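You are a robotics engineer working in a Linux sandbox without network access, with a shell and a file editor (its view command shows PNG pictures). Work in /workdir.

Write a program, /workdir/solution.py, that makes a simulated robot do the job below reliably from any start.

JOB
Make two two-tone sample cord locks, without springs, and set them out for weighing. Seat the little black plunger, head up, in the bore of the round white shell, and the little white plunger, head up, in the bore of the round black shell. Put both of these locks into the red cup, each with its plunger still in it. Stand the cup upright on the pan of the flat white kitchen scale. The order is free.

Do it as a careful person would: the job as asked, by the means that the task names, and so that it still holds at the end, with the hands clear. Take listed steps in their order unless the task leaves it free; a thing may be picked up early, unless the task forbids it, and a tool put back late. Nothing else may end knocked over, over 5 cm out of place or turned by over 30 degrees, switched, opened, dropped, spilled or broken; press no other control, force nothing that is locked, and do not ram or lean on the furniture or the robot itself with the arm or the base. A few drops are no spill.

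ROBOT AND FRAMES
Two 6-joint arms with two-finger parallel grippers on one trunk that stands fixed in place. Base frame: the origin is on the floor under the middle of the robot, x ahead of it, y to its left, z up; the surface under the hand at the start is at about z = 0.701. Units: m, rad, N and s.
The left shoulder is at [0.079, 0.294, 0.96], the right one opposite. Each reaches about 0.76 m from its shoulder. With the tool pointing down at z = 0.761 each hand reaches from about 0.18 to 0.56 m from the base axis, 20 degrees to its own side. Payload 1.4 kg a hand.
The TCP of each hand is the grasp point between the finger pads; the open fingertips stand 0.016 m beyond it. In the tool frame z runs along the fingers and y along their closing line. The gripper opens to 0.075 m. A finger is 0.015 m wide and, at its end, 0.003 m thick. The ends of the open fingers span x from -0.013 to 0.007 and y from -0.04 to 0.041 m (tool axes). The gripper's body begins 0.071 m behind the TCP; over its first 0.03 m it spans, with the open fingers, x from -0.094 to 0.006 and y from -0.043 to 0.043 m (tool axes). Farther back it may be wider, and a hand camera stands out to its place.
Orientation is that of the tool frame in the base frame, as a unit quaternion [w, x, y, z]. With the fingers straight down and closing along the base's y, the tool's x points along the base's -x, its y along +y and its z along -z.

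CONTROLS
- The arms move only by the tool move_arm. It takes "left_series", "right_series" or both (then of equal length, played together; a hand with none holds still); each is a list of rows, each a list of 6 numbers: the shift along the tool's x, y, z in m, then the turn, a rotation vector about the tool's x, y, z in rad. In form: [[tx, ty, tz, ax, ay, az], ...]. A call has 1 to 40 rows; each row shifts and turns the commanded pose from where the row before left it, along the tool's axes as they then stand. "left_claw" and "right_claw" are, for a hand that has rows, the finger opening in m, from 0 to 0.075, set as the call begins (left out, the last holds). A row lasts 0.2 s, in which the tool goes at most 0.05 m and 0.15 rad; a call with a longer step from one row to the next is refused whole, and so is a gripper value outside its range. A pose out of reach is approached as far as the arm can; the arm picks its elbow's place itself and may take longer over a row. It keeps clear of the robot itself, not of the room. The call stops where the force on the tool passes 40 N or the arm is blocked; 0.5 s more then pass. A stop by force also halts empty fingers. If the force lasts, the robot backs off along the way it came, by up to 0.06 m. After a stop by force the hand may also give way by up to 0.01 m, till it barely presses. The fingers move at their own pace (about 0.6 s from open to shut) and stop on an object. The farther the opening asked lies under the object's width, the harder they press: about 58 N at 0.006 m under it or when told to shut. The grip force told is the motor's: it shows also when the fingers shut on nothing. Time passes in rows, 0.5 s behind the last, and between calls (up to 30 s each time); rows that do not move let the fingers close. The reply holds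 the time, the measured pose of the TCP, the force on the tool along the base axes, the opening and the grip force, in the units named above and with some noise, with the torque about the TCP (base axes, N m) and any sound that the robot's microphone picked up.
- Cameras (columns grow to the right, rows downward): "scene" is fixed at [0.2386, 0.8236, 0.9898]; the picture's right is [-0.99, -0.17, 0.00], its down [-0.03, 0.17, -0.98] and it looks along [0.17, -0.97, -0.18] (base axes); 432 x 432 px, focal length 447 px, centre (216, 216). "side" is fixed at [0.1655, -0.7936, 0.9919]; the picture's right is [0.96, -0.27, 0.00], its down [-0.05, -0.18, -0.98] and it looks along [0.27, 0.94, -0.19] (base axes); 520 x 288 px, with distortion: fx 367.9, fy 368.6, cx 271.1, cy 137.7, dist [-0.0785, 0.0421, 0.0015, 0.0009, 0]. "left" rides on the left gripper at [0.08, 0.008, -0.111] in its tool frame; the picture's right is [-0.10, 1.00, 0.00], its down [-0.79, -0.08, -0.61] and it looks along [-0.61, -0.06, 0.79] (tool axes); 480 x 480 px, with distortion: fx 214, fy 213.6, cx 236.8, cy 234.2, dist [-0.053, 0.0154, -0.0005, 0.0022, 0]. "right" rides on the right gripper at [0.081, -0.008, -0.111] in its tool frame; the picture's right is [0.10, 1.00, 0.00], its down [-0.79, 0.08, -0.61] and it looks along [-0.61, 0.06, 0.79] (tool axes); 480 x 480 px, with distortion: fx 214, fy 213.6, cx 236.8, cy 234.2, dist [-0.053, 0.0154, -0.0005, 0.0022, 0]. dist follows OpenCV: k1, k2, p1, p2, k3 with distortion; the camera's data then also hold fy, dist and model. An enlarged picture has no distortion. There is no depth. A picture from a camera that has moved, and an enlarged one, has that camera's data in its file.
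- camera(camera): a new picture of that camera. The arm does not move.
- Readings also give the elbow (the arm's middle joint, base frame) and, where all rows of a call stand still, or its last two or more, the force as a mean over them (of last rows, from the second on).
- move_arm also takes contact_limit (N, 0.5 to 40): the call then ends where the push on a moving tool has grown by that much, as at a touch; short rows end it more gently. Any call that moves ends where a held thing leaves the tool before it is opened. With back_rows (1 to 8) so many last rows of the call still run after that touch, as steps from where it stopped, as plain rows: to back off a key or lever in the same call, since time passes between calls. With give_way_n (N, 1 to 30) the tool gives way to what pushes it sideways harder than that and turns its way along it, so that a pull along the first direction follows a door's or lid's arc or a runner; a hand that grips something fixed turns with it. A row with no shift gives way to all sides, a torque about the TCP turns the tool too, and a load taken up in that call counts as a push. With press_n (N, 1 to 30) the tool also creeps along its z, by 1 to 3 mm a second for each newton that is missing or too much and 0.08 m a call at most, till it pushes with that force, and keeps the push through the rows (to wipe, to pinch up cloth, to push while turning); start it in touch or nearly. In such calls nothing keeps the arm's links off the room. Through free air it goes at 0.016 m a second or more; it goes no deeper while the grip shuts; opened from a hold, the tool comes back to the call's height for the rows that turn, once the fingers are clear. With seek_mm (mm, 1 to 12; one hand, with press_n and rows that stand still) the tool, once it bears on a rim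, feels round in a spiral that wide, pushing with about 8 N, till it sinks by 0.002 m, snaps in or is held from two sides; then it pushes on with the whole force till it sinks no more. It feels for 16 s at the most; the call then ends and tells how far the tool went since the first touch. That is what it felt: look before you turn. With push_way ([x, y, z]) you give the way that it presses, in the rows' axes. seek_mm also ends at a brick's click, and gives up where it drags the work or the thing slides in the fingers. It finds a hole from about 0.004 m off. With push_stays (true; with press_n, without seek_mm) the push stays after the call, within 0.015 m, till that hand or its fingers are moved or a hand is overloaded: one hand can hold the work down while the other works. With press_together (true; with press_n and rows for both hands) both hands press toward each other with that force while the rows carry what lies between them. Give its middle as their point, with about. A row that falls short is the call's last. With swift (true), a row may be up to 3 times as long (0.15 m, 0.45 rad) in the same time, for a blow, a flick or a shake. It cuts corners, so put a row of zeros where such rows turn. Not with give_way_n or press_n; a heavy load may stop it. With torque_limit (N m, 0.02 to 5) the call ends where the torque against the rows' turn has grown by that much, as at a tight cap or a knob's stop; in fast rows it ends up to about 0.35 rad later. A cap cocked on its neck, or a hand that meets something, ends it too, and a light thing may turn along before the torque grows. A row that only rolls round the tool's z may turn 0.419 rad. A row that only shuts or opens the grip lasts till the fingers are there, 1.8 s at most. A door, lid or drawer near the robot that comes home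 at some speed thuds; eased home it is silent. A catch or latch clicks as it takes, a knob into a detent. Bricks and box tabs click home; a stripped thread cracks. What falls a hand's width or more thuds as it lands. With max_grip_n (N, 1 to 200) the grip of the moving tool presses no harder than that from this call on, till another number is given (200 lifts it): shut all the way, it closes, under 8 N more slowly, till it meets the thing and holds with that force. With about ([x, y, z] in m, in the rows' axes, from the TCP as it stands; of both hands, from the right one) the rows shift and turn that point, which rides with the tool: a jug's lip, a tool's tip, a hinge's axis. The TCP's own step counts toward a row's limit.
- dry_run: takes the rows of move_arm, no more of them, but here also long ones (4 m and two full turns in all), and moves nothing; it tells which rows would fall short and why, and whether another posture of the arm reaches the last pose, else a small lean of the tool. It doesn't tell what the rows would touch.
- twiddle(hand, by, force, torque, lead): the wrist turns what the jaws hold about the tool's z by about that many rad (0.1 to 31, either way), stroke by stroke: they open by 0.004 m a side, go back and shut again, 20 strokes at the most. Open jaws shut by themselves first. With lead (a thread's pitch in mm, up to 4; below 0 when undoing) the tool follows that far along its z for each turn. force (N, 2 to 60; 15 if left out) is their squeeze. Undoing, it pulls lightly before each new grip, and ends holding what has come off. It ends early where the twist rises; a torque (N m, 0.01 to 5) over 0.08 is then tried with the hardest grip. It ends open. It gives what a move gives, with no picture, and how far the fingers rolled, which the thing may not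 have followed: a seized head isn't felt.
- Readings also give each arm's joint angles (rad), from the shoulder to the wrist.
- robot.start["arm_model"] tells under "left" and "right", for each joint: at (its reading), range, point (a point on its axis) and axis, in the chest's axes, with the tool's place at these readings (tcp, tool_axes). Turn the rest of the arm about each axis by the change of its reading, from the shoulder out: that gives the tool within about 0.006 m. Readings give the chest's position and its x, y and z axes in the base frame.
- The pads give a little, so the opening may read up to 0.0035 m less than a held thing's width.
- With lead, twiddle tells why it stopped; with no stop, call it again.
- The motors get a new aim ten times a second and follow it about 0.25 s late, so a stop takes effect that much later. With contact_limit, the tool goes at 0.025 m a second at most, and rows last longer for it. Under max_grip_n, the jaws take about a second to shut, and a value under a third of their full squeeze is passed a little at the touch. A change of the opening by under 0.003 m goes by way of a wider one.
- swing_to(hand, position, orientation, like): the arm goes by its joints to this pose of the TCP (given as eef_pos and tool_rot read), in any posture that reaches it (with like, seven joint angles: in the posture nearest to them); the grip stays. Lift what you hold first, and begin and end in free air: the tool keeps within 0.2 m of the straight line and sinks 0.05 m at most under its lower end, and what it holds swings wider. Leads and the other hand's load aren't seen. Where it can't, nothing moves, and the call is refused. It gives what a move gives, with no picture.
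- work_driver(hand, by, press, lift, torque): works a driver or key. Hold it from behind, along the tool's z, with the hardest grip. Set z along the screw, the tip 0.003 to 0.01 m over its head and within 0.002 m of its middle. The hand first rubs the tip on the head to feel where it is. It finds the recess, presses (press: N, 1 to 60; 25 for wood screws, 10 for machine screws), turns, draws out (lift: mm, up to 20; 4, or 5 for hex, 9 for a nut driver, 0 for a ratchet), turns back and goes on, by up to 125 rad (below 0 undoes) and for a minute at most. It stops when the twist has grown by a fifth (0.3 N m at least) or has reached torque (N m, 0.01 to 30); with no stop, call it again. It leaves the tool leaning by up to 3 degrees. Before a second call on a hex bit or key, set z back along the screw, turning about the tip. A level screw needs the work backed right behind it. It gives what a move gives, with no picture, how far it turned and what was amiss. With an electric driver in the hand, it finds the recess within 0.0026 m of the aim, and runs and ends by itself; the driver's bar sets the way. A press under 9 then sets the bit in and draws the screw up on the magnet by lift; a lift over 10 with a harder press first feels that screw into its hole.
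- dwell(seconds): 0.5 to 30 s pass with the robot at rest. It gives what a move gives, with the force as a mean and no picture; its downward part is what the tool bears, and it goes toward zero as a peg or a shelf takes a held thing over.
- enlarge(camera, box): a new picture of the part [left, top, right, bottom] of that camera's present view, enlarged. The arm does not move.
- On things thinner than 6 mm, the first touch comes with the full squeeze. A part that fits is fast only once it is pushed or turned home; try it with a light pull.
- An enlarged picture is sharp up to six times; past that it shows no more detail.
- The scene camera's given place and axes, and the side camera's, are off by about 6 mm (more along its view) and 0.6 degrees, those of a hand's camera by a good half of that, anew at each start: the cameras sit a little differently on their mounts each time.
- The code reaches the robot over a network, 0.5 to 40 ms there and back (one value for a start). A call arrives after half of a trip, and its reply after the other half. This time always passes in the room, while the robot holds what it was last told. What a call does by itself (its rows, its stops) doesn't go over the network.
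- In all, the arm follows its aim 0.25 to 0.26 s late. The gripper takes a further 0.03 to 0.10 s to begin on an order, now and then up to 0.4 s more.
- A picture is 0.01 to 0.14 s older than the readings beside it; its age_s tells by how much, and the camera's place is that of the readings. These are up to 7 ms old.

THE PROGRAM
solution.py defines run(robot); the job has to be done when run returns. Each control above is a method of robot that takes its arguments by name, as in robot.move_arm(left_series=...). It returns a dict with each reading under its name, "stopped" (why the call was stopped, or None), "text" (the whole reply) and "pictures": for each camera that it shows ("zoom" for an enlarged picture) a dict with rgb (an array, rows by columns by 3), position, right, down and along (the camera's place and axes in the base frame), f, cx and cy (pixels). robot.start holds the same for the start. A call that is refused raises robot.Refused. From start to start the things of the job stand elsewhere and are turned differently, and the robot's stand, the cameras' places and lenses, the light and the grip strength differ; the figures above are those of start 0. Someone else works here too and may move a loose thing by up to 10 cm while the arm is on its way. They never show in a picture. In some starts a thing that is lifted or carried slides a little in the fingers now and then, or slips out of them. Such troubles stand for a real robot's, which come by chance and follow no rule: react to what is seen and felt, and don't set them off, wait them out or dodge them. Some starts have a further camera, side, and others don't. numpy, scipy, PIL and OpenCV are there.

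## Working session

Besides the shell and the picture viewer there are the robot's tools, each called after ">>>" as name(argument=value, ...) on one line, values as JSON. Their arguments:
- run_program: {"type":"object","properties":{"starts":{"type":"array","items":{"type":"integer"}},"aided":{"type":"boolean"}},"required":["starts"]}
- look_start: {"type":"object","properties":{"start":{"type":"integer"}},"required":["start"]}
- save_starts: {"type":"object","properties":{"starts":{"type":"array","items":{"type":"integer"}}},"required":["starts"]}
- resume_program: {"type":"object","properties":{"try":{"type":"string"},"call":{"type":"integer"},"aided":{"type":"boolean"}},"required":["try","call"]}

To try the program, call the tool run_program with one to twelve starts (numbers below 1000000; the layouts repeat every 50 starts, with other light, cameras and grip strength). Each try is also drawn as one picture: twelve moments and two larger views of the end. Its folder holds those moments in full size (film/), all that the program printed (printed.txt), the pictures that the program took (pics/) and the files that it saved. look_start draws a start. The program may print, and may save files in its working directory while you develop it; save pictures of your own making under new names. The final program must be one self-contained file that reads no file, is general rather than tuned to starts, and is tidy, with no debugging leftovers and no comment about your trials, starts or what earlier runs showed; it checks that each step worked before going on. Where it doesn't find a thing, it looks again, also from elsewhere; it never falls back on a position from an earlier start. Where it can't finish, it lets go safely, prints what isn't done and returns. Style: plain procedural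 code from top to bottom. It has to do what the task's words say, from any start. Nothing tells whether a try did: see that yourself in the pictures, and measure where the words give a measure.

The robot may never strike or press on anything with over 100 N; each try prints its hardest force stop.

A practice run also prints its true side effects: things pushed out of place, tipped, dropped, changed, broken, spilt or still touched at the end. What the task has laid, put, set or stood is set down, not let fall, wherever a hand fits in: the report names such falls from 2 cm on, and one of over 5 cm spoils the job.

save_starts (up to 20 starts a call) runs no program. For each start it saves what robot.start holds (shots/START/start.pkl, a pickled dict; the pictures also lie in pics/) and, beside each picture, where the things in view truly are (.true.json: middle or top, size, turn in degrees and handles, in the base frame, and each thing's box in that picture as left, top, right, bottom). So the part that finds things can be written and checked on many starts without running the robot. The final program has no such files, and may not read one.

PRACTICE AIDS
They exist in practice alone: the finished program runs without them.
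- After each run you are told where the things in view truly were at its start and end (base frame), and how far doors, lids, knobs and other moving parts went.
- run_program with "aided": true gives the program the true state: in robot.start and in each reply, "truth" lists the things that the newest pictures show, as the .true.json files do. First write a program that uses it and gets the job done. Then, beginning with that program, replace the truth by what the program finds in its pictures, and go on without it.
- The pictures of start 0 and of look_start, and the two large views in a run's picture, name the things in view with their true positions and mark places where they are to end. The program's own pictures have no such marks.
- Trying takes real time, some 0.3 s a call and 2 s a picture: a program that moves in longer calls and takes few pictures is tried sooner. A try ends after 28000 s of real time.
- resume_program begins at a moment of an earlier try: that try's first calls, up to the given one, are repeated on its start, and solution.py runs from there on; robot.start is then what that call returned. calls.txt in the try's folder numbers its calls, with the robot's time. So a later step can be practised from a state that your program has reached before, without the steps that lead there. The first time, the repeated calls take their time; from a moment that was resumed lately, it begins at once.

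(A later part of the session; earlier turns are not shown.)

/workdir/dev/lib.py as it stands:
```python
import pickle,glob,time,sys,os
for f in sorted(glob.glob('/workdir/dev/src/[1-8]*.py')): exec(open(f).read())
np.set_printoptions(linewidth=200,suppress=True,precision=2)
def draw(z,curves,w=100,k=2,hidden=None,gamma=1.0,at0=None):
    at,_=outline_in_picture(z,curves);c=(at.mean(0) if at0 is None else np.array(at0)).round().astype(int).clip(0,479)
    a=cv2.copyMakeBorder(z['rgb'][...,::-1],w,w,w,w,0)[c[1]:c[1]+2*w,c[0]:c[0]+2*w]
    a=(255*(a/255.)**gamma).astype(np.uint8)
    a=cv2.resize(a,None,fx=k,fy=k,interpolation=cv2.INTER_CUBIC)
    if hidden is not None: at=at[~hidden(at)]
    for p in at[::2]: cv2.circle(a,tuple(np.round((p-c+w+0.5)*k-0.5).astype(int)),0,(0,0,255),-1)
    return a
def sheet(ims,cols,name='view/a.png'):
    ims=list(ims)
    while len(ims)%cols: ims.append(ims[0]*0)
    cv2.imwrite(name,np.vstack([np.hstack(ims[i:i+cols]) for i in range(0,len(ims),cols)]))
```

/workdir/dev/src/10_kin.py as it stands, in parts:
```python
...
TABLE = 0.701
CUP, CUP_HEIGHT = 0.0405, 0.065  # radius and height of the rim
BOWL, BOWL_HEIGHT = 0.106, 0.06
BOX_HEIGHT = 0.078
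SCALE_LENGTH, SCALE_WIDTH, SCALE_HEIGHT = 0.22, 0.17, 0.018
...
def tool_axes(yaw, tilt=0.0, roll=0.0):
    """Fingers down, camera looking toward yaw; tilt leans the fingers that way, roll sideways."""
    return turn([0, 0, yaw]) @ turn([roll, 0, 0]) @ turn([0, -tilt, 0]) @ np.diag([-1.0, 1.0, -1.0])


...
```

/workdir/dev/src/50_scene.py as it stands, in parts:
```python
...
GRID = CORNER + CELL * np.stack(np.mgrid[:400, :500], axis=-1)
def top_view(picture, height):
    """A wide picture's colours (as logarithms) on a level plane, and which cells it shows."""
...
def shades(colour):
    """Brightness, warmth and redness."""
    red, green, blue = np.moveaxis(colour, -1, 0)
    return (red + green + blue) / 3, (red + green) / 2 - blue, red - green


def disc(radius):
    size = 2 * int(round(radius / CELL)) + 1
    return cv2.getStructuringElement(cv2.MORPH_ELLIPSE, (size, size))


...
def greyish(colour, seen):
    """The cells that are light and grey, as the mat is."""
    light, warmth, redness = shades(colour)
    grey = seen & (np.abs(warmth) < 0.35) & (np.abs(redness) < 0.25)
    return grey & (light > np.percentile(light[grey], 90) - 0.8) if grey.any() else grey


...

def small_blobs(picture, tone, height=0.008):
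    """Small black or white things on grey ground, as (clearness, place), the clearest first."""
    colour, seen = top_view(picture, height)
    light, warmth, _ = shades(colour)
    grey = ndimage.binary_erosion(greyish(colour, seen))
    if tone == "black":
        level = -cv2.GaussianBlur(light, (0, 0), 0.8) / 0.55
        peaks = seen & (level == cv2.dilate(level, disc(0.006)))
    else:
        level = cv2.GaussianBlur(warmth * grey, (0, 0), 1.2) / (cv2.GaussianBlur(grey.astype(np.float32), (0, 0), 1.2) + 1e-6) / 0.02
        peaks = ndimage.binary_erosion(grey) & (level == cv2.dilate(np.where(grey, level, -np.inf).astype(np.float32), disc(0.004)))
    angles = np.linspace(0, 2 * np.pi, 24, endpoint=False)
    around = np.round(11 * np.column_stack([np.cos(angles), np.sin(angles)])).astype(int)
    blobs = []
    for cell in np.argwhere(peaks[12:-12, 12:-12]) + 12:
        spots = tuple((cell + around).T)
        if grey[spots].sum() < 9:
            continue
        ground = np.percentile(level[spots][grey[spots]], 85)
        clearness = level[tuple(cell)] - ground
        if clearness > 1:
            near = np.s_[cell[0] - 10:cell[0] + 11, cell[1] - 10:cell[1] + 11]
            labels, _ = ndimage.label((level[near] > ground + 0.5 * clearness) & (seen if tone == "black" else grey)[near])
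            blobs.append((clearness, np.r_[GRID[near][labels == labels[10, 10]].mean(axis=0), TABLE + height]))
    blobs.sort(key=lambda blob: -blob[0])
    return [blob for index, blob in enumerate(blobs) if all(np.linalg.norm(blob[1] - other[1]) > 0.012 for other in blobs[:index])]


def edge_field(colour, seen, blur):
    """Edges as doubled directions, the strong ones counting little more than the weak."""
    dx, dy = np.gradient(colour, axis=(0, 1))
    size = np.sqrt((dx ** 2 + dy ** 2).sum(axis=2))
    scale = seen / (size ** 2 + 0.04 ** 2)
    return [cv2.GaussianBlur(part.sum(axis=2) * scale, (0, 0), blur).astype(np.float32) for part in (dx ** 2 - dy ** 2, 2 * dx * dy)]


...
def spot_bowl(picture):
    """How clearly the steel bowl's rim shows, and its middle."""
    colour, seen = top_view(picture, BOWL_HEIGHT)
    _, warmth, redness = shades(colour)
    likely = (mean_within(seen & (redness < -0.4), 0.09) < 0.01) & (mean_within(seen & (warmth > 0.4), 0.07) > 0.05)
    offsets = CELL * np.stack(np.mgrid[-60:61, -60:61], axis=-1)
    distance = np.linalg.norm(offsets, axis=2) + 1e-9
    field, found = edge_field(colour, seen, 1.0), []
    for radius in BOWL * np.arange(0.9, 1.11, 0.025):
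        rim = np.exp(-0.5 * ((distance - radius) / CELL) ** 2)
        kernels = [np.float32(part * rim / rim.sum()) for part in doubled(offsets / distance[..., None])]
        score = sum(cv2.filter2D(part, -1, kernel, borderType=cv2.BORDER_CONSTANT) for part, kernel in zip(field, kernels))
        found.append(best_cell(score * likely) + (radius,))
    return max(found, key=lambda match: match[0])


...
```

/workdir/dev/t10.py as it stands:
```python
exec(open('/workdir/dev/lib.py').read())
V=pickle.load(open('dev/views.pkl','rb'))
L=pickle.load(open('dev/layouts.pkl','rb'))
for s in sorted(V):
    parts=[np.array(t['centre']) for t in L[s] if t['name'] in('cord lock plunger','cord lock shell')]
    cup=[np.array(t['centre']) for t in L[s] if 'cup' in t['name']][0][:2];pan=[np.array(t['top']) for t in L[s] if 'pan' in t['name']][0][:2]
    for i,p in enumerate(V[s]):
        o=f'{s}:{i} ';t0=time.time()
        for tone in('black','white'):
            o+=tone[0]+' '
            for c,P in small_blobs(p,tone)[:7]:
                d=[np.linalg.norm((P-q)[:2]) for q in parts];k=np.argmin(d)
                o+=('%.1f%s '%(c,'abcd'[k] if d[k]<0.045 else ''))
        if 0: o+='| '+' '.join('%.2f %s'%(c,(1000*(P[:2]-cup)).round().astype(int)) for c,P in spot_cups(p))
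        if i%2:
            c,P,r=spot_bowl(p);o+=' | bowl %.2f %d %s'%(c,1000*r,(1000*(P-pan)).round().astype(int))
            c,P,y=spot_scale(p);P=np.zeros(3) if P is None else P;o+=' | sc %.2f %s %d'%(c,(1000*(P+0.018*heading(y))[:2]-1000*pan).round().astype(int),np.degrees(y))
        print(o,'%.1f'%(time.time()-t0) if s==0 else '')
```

View /workdir/view/a.png

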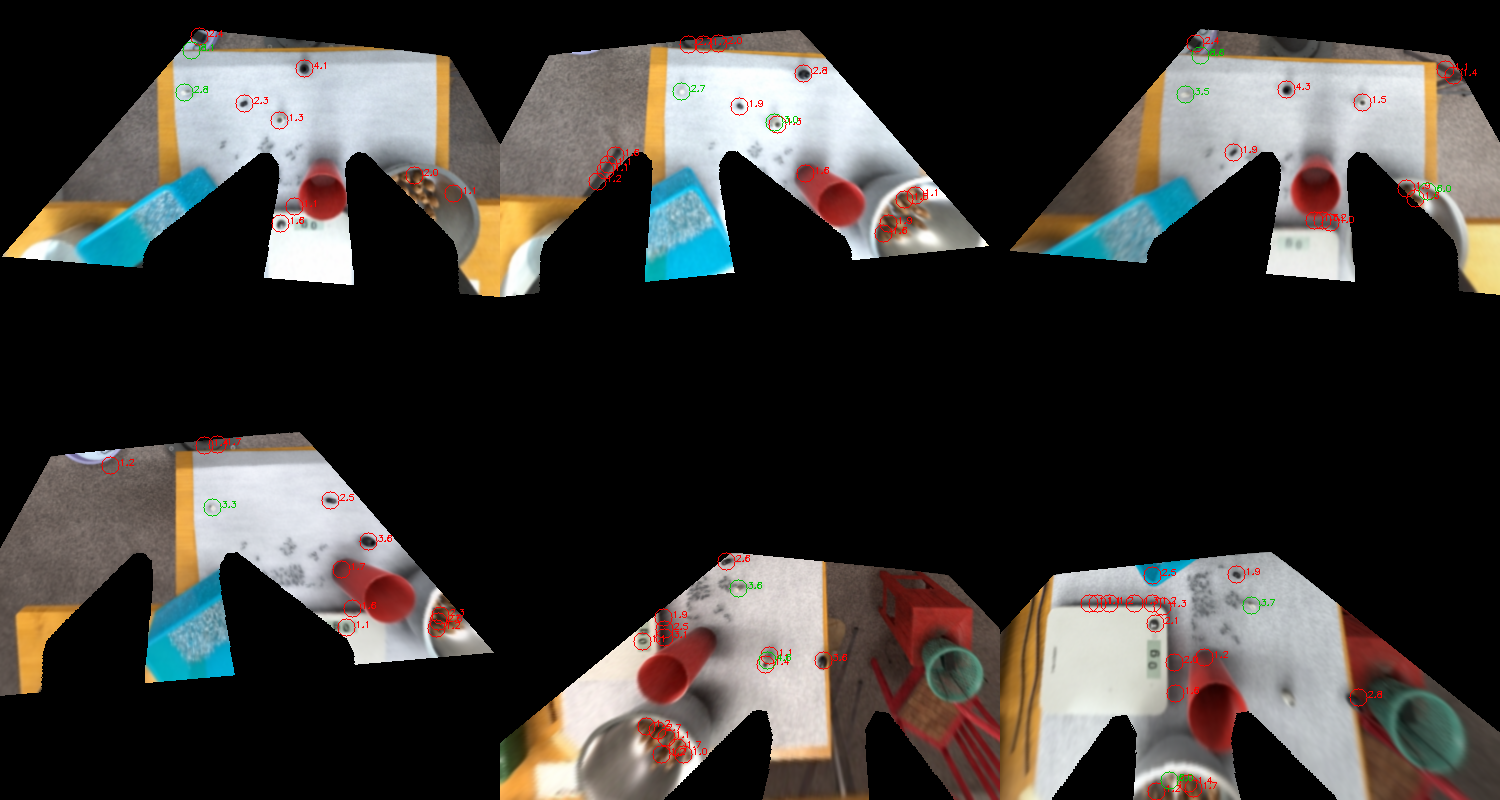

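```bash
cd /workdir; python3 - <<'E'
p='/workdir/dev/src/50_scene.py';s=open(p).read()
a=s.index('def small_blobs');b=s.index('def edge_field')
s=s[:a]+'''def small_blobs(picture, tone, height=0.008):
    """Small black or white things on grey ground, as (clearness, place), the clearest first."""
    colour, seen = top_view(picture, height)
    light, warmth, redness = shades(colour)
    neutral = ndimage.binary_erosion(seen & (np.abs(warmth) < 0.45) & (np.abs(redness) < 0.3))
    grey = ndimage.binary_erosion(greyish(colour, seen))
    if tone == "black":
        level, usable = -cv2.GaussianBlur(light, (0, 0), 0.8) / 0.55, neutral
    else:
        usable = neutral & (cv2.morphologyEx(grey.astype(np.uint8), cv2.MORPH_CLOSE, disc(0.01)) > 0)
        weight = usable * np.exp(light)
        level = cv2.GaussianBlur(warmth * weight, (0, 0), 1.2) / (cv2.GaussianBlur(weight, (0, 0), 1.2) + 1e-6) / 0.02
    peaks = usable & (level == cv2.dilate(np.where(usable, level, -np.inf).astype(np.float32), disc(0.004)))
    angles = np.linspace(0, 2 * np.pi, 24, endpoint=False)
    around = np.round(11 * np.column_stack([np.cos(angles), np.sin(angles)])).astype(int)
    blobs = []
    for cell in np.argwhere(peaks[12:-12, 12:-12]) + 12:
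        spots = tuple((cell + around).T)
        if grey[spots].sum() < 9:
            continue
        ground = np.percentile(level[spots][grey[spots]], 85)
        rise = level[tuple(cell)] - ground
        near = np.s_[cell[0] - 10:cell[0] + 11, cell[1] - 10:cell[1] + 11]
        if rise > 1:
            labels, _ = ndimage.label((level[near] > ground + 0.5 * rise) & usable[near])
            blob = labels == labels[10, 10]
            if 5 < blob.sum() < 170:
                blobs.append((min(rise, 3) * (grey[spots].sum() / seen[spots].sum()) ** 2, np.r_[GRID[near][blob].mean(axis=0), TABLE + height]))
    blobs.sort(key=lambda blob: -blob[0])
    return [blob for index, blob in enumerate(blobs) if all(np.linalg.norm(blob[1] - other[1]) > 0.012 for other in blobs[:index])]


'''+s[b:]
s=s.replace("BOWL * np.arange(0.9, 1.11, 0.025)","BOWL * np.arange(0.88, 1.1, 0.025)")
open(p,'w').write(s)
p='/workdir/dev/src/10_kin.py';s=open(p).read()
s=s.replace("0.106, 0.06\n","0.1, 0.065\n")
open(p,'w').write(s)
E
python3 dev/t10.py | cut -c1-150
```

```text
0:0 b 3.0c 2.3a 1.3d 1.2 0.9 0.5 0.4 w 3.0d 1.8b 1.5 1.2 1.0 0.9 0.9  0.4
0:1 b 1.5 0.8 0.6 0.5 0.3 0.2 w 2.2 1.7 1.7 1.6 1.6 1.5 1.3  | bowl 0.55 90 [-158  188] | sc 0.48 [-13  10] 0 1.9
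0:2 b 2.8c 1.9a 1.3d 1.1 0.8 0.7 0.5 w 3.0d 2.8b 2.6 1.5 1.5 1.2 1.0  0.3
0:3 b 1.6 1.4 1.0 1.0 0.8 0.8 0.5 w 3.0 2.9 2.6 2.3 2.1 2.1 1.8  | bowl 0.35 108 [ -30 -456] | sc 0.55 [  1 -14] -3 2.3
1:0 b 2.5c 2.3a 1.7 1.3d 0.9 0.7 0.7 w 3.0d 2.6 1.7 1.7 1.3 1.3 1.2  
1:1 b 1.7 0.7 0.5 0.4 0.4 0.3 0.3 w 1.7 1.7 1.5 1.2 1.2 1.2 1.1  | bowl 0.62 98 [-140  196] | sc 0.35 [24 -9] -1 
1:2 b 3.0c 1.7a 0.9 0.8 0.8 0.7 0.3 w 3.0d 1.8 1.6 1.5 1.3 1.3 1.3  
1:3 b 1.3 0.8 0.7 0.4 0.4 0.3 0.3 w 3.0 2.3 2.0 1.3 1.3 1.3 1.2  | bowl 0.35 105 [ -32 -450] | sc 0.36 [17 -6] -5 
2:0 b 3.0c 2.2a 1.7 1.1 0.8 0.6 0.4 w 3.0b 2.3d 1.6 1.6 1.0 1.0 1.0  
2:1 b 2.4c 2.0 0.7 0.3 0.2 0.2 0.2 w 1.3 1.2 1.2d 0.9 0.9 0.9 0.9  | bowl 0.75 98 [-150  196] | sc 0.46 [21 -6] 0 
2:2 b 2.5c 2.3a 1.2d 0.1 w 3.0b 3.0d 2.0c 1.7 1.5 1.5 1.4  
2:3 b 1.3 0.9 0.8 0.7 0.6 0.3 0.3 w 2.1 1.3 1.2 1.2 1.2 1.0 1.0  | bowl 0.39 103 [ -86 -494] | sc 0.37 [-42 -30] 0 
3:0 b 3.0c 2.1a 1.8 1.6d 1.4 1.1 0.4b w 3.0d 1.7b 0.9 0.9 0.8 0.8 0.8b  
3:1 b 1.8 0.4 0.3 w 1.9 1.5 1.5 1.4 1.3 1.2 1.0  | bowl 0.72 90 [-146  182] | sc 0.51 [0 1] -1 
3:2 b 3.0c 2.3a 0.9 0.3 w 1.7 1.5b 1.3 1.0 1.0 0.9 0.9  
3:3 b 1.9 1.1 0.9 0.6 0.6 0.6 w 1.5 1.5 1.3 1.3 1.2 1.2 1.2  | bowl 0.43 95 [-104 -484] | sc 0.55 [-24 -26] -1 
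4:0 b 3.0c 2.3a 1.5d 1.5 1.5 0.7 0.5 w 3.0d 1.9 1.7 1.6b 1.2 1.0 0.9  
4:1 b 1.9 0.7 0.4 0.4 0.2 0.2 w 1.7 1.3 1.3 1.2 1.2 1.0 1.0  | bowl 0.50 95 [-142  184] | sc 0.49 [9 0] 0 
4:2 b 2.6c 1.8a 0.7 0.4 w 1.9 1.2 1.1 1.0 0.9 0.9 0.8  
4:3 b 2.0 1.3 1.0 0.8 0.4 0.4 0.2 w 1.5 1.4 1.2 1.2 1.2 1.2 1.1  | bowl 0.39 88 [ -30 -442] | sc 0.50 [-8  6] 0 
5:0 b 3.0c 2.1 1.9a 1.5d 1.4 0.7 0.6 w 3.0b 3.0d 2.1 1.8 1.7 1.7 1.5  
5:1 b 2.3a 1.5 0.9 0.7 0.7 0.6 0.6 w 1.4 1.4 1.4 1.3 1.3 1.2 1.0  | bowl 0.74 98 [-130  192] | sc 0.42 [ 26 -19] -3 
5:2 b 3.0c 1.7a 1.1 0.9 0.6 0.6 0.6 w 3.0b 1.7 1.0 1.0 1.0 0.9 0.9  
5:3 b 1.8 0.9 0.9 0.8 0.7 0.7 0.7 w 3.0 2.2 1.7 1.5 1.5 1.3 1.2  | bowl 0.38 100 [ -72 -484] | sc 0.58 [-12  -8] 0 
6:0 b 2.3c 2.0 1.5d 1.0a 0.9 0.7 0.5 w 3.0d 3.0b 2.3 2.1 2.1 1.8 1.7  
6:1 b 2.6c 1.7 0.7 0.6 0.4 0.3 0.2 w 2.1 1.5 1.2 1.1 1.0 1.0 1.0  | bowl 0.56 105 [-116  194] | sc 0.28 [ 26 -30] -5 
6:2 b 2.8c 1.1d 1.1 1.0a 0.9 0.6 0.6 w 3.0d 2.8b 2.1 1.8 1.5 1.4 1.1  
6:3 b 3.0c 1.8 0.8 0.7 0.4 0.3 0.3 w 3.0b 2.1 1.9 1.5 1.3 1.0 0.9  | bowl 0.39 88 [ -10 -460] | sc 0.35 [41  8] -3 
7:0 b 3.0c 2.7a 1.5 1.2d 0.3 w 3.0b 1.4d 1.4 1.2 1.2 1.1 1.0  
7:1 b 1.9 0.4 0.3 0.3 0.3 0.3 w 3.0 2.7 2.3 1.4 1.2 1.2 1.0  | bowl 0.79 88 [-152  186] | sc 0.55 [-11   3] -1 
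7:2 b 3.0c 1.7a 1.4 0.9 0.5 0.4 0.4 w 3.0b 1.7 1.4 1.2 0.9 0.9 0.9  
7:3 b 1.9 1.6 1.0 0.9 0.9 0.8 0.6 w 2.6 2.3 1.7 1.7 1.6 1.5 1.2  | bowl 0.39 90 [-100 -466] | sc 0.55 [-10 -12] -3 
8:0 b 3.0c 1.7a 1.2 1.2d 0.7 0.4 w 3.0d 2.3b 1.7 1.5 1.5 1.4 1.3  
8:1 b 1.2 0.3 0.3 0.2 0.2 w 3.0 2.6 2.1 1.9 1.9 1.7 1.5  | bowl 0.44 93 [-166  186] | sc 0.49 [-27   8] -1 
8:2 b 2.5a 2.3c 0.9 0.5 0.5 0.3 0.2 w 3.0b 1.0 0.8 0.8 0.8 0.7 0.7  
8:3 b 2.1 1.1 1.0 0.9 0.8 0.5 0.2 w 1.7 1.4 1.4 1.3 1.3 1.2 1.0  | bowl 0.36 95 [ -76 -480] | sc 0.54 [-9  4] 0 
9:0 b 2.9c 2.2a 1.6d 0.9 0.8 0.7 0.6 w 3.0b 3.0d 1.8 1.7 1.7 1.5b 1.5  
9:1 b 1.8 1.0 1.0 0.8 0.8 0.8 0.7 w 1.8 1.7 1.5 1.5 1.3 1.3 1.3  | bowl 0.78 93 [-144  196] | sc 0.47 [13 12] 2 
9:2 b 3.0c 1.5a 0.8 0.7 0.7 0.5 0.4 w 2.5b 2.2 1.9 1.3 1.2 0.9 0.9  
9:3 b 1.7 0.9 0.9 0.8 0.8 0.7 0.7 w 1.7 1.5 1.3 1.2 1.2 1.0 1.0  | bowl 0.34 88 [ -30 -440] | sc 0.54 [-15   0] 0 
27:0 b 1.7a 1.0 0.8 w 2.8d 2.2a 2.1 2.0 2.0 1.6 1.6  
27:1 b 2.8c 2.1a 1.6 1.1d 1.1 0.9 0.7 w 3.0d 3.0 2.1 1.7 1.5 1.5 1.4  | bowl 0.24 100 [-36 166] | sc 0.35 [-5 12] -89 
27:2 b 1.0 0.2 0.2 0.2 w 0.9 0.9 0.9 0.8 0.8 0.8b 0.8b  
27:3 b 2.9c 2.2a 1.8 1.2 1.1 1.1 1.1 w 2.6d 2.0 1.7 1.4 1.3 1.3 1.2a  | bowl 0.32 88 [136 110] | sc 0.54 [-26 -19] -95 
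31:0 b 2.2a 1.8 1.0 0.8 0.8c 0.6 0.5 w 3.0 3.0d 2.5 2.1 1.7 1.1 0.9  
31:1 b 2.6a 1.1d 0.9 0.9d 0.8 0.8c 0.5 w 3.0b 3.0d 3.0 1.5 1.3 1.2 1.1  | bowl 0.49 100 [184 168] | sc 0.22 [162 397] -1 
31:2 b 1.7 0.3 w 1.2 0.8 0.8 0.8 0.8 0.8 0.8  
31:3 b 2.1 1.9b 1.1 1.0 0.9 0.9 0.9 w 3.0b 3.0 1.7 1.2 1.2 0.9 0.9  | bowl 0.32 93 [270 168] | sc 0.53 [31 14] -91 
```

```bash
cd /workdir; cat > dev/t12.py <<'E'
exec(open('/workdir/dev/lib.py').read())
S=[s for s in pickle.load(open('dev/keep.pkl','rb')) if s[0]==0]
F=np.array([[0,0.002,0.010,0.007],[-0.008,0.003,-0.008,0.014],[-0.005,0.008,-0.035,0.013],[-0.035,0.008,-0.035,0.016],[-0.07,0.01,-0.052,0.014]])
B=np.array([[0.0,0.056,-0.062,0.013],[-0.045,0.056,-0.062,0.014],[-0.085,0.056,-0.064,0.013],[-0.03,0.0,-0.09,0.04],[-0.03,0,-0.135,0.05],[0.094,0.004,-0.127,0.016],[0.05,0,-0.13,0.012]])
sp=np.vstack([F+[0,0.0375,0,0],B]);sp=np.vstack([sp,sp*[1,-1,1,1]])
for z in (0.725,0.76,0.8):
    print(z)
    for yaw in (0.3,0,-0.4,-0.8,-1.2,-1.6,-2.0):
        o=''
        for s in S:
            if s[1:3]!=(z,yaw): continue
            c=sp[:,:3]@tool_axes(yaw,s[3]).T;zz=c[:,2]+z;r=sp[:,3]
            dz=np.maximum(0,np.maximum(0.786-zz,zz-0.868));reach=np.where(dz<r,np.sqrt(np.maximum(r*r-dz*dz,0)),-1)
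            k=(reach-c[:,0]).argmax();o+=' %3d%+4d(%2d)'%(1000*s[4],1000*(0.158+(reach-c[:,0]).max()-s[4]),k%12)
        print('%4.1f'%yaw,o)
L=pickle.load(open('dev/layouts.pkl','rb'))
print(sorted((t['centre'][0],t['centre'][1],s,t['name'][10:12]) for s in L for t in L[s] if t['name'] in('cord lock plunger','cord lock shell') and t['centre'][0]<0.235))
E
python3 dev/t12.py
```

```text
0.725
 0.3  222  +0(10) 266  -1(10) 288  +0(10) 304  +1(10) 278 +35(10) 278 +11(11)
 0.0  222  +2(10) 267  +1(10) 290  +1(10) 305  +5(10) 282 +38(10) 285 +11(11)
-0.4  217  +4(10) 259  +3(10) 278  +4(10) 294  +6(10) 270 +39(10) 276  +9(11)
-0.8  204  +8(10) 237  +5(10) 251  +7(10) 263  +8(10) 244 +33(10) 253  +6( 9)
-1.2  190 +25( 5) 203 +20( 5) 215 +11( 5) 221  +9( 5) 226  +4( 5) 231  +3( 9)
-1.6  203 +24( 5) 211 +18( 7) 229  +0( 7) 229  -1( 7) 228  +0( 6) 228  -1( 6)
-2.0  229  +6( 9) 239 +18( 7) 252  -1( 7) 246  -1( 7) 240  -3( 7) 230  -3( 7)
0.76
 0.3  178  -7( 5) 189  -2( 5) 288  +0(10) 304  +1(10) 315  +2(10) 300 +23(10)
 0.0  159  -4( 2) 172  +0( 5) 290  +1(10) 307  +3(10) 318  +4(10) 305 +24(10)
-0.4  180  -5( 5) 194  -2( 5) 278  +4(10) 295  +5(10) 307  +6(10) 290 +29(10)
-0.8  203  -4( 5) 214  -3( 5) 251  +7(10) 263  +8(10) 271  +8(10) 257 +27(10)
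-1.2  219  -3( 5) 226  -3( 5) 230  -3( 5) 235  -3( 5) 238  -2( 5) 241  -1( 5)
-1.6  230  -1( 7) 230  -1( 7) 229  +0( 7) 229  -1( 7) 228  +0( 6) 228  -1( 6)
-2.0  265  -1( 7) 260  -2( 7) 252  -1( 7) 246  -1( 7) 240  -3( 7) 230  -3( 7)
0.8
 0.3  184  -5( 0) 189  -2( 5) 201  -2( 5) 285 +14(10) 315  +2(10) 321  +2(10)
 0.0  173  -5( 0) 172  +0( 5) 184  -1( 5) 290 +14(10) 318  +4(10) 323  +6(10)
-0.4  186  -3( 0) 194  -2( 5) 205  +0( 5) 277 +17(10) 307  +6(10) 312  +7(10)
-0.8  203  -4( 5) 214  -3( 5) 219  +0( 5) 251 +14(10) 271  +8(10) 276  +8(10)
-1.2  219  -3( 5) 226  -3( 5) 230  -3( 5) 235  -3( 5) 238  -2( 5) 242  -2( 5)
-1.6  230  -1( 7) 230  -1( 7) 227  +0( 6) 227  -1( 6) 227  -2( 5) 227  -2( 5)
-2.0  266  -2( 7) 260  -2( 7) 246  -1( 7) 232  -1( 4) 225  -5( 6) 218  -3( 6)
[(0.191, 0.052, 22, 'sh'), (0.201, -0.002, 42, 'pl'), (0.211, -0.165, 28, 'pl'), (0.219, 0.205, 7, 'sh'), (0.221, 0.215, 13, 'sh'), (0.222, -0.048, 29, 'pl'), (0.223, 0.06, 23, 'sh'), (0.224, -0.101, 17, 'pl'), (0.225, -0.063, 45, 'pl'), (0.227, -0.116, 36, 'pl'), (0.228, 0.151, 20, 'sh'), (0.23, -0.115, 22, 'pl'), (0.23, 0.154, 11, 'sh'), (0.233, 0.096, 39, 'sh'), (0.233, 0.21, 38, 'sh')]
```

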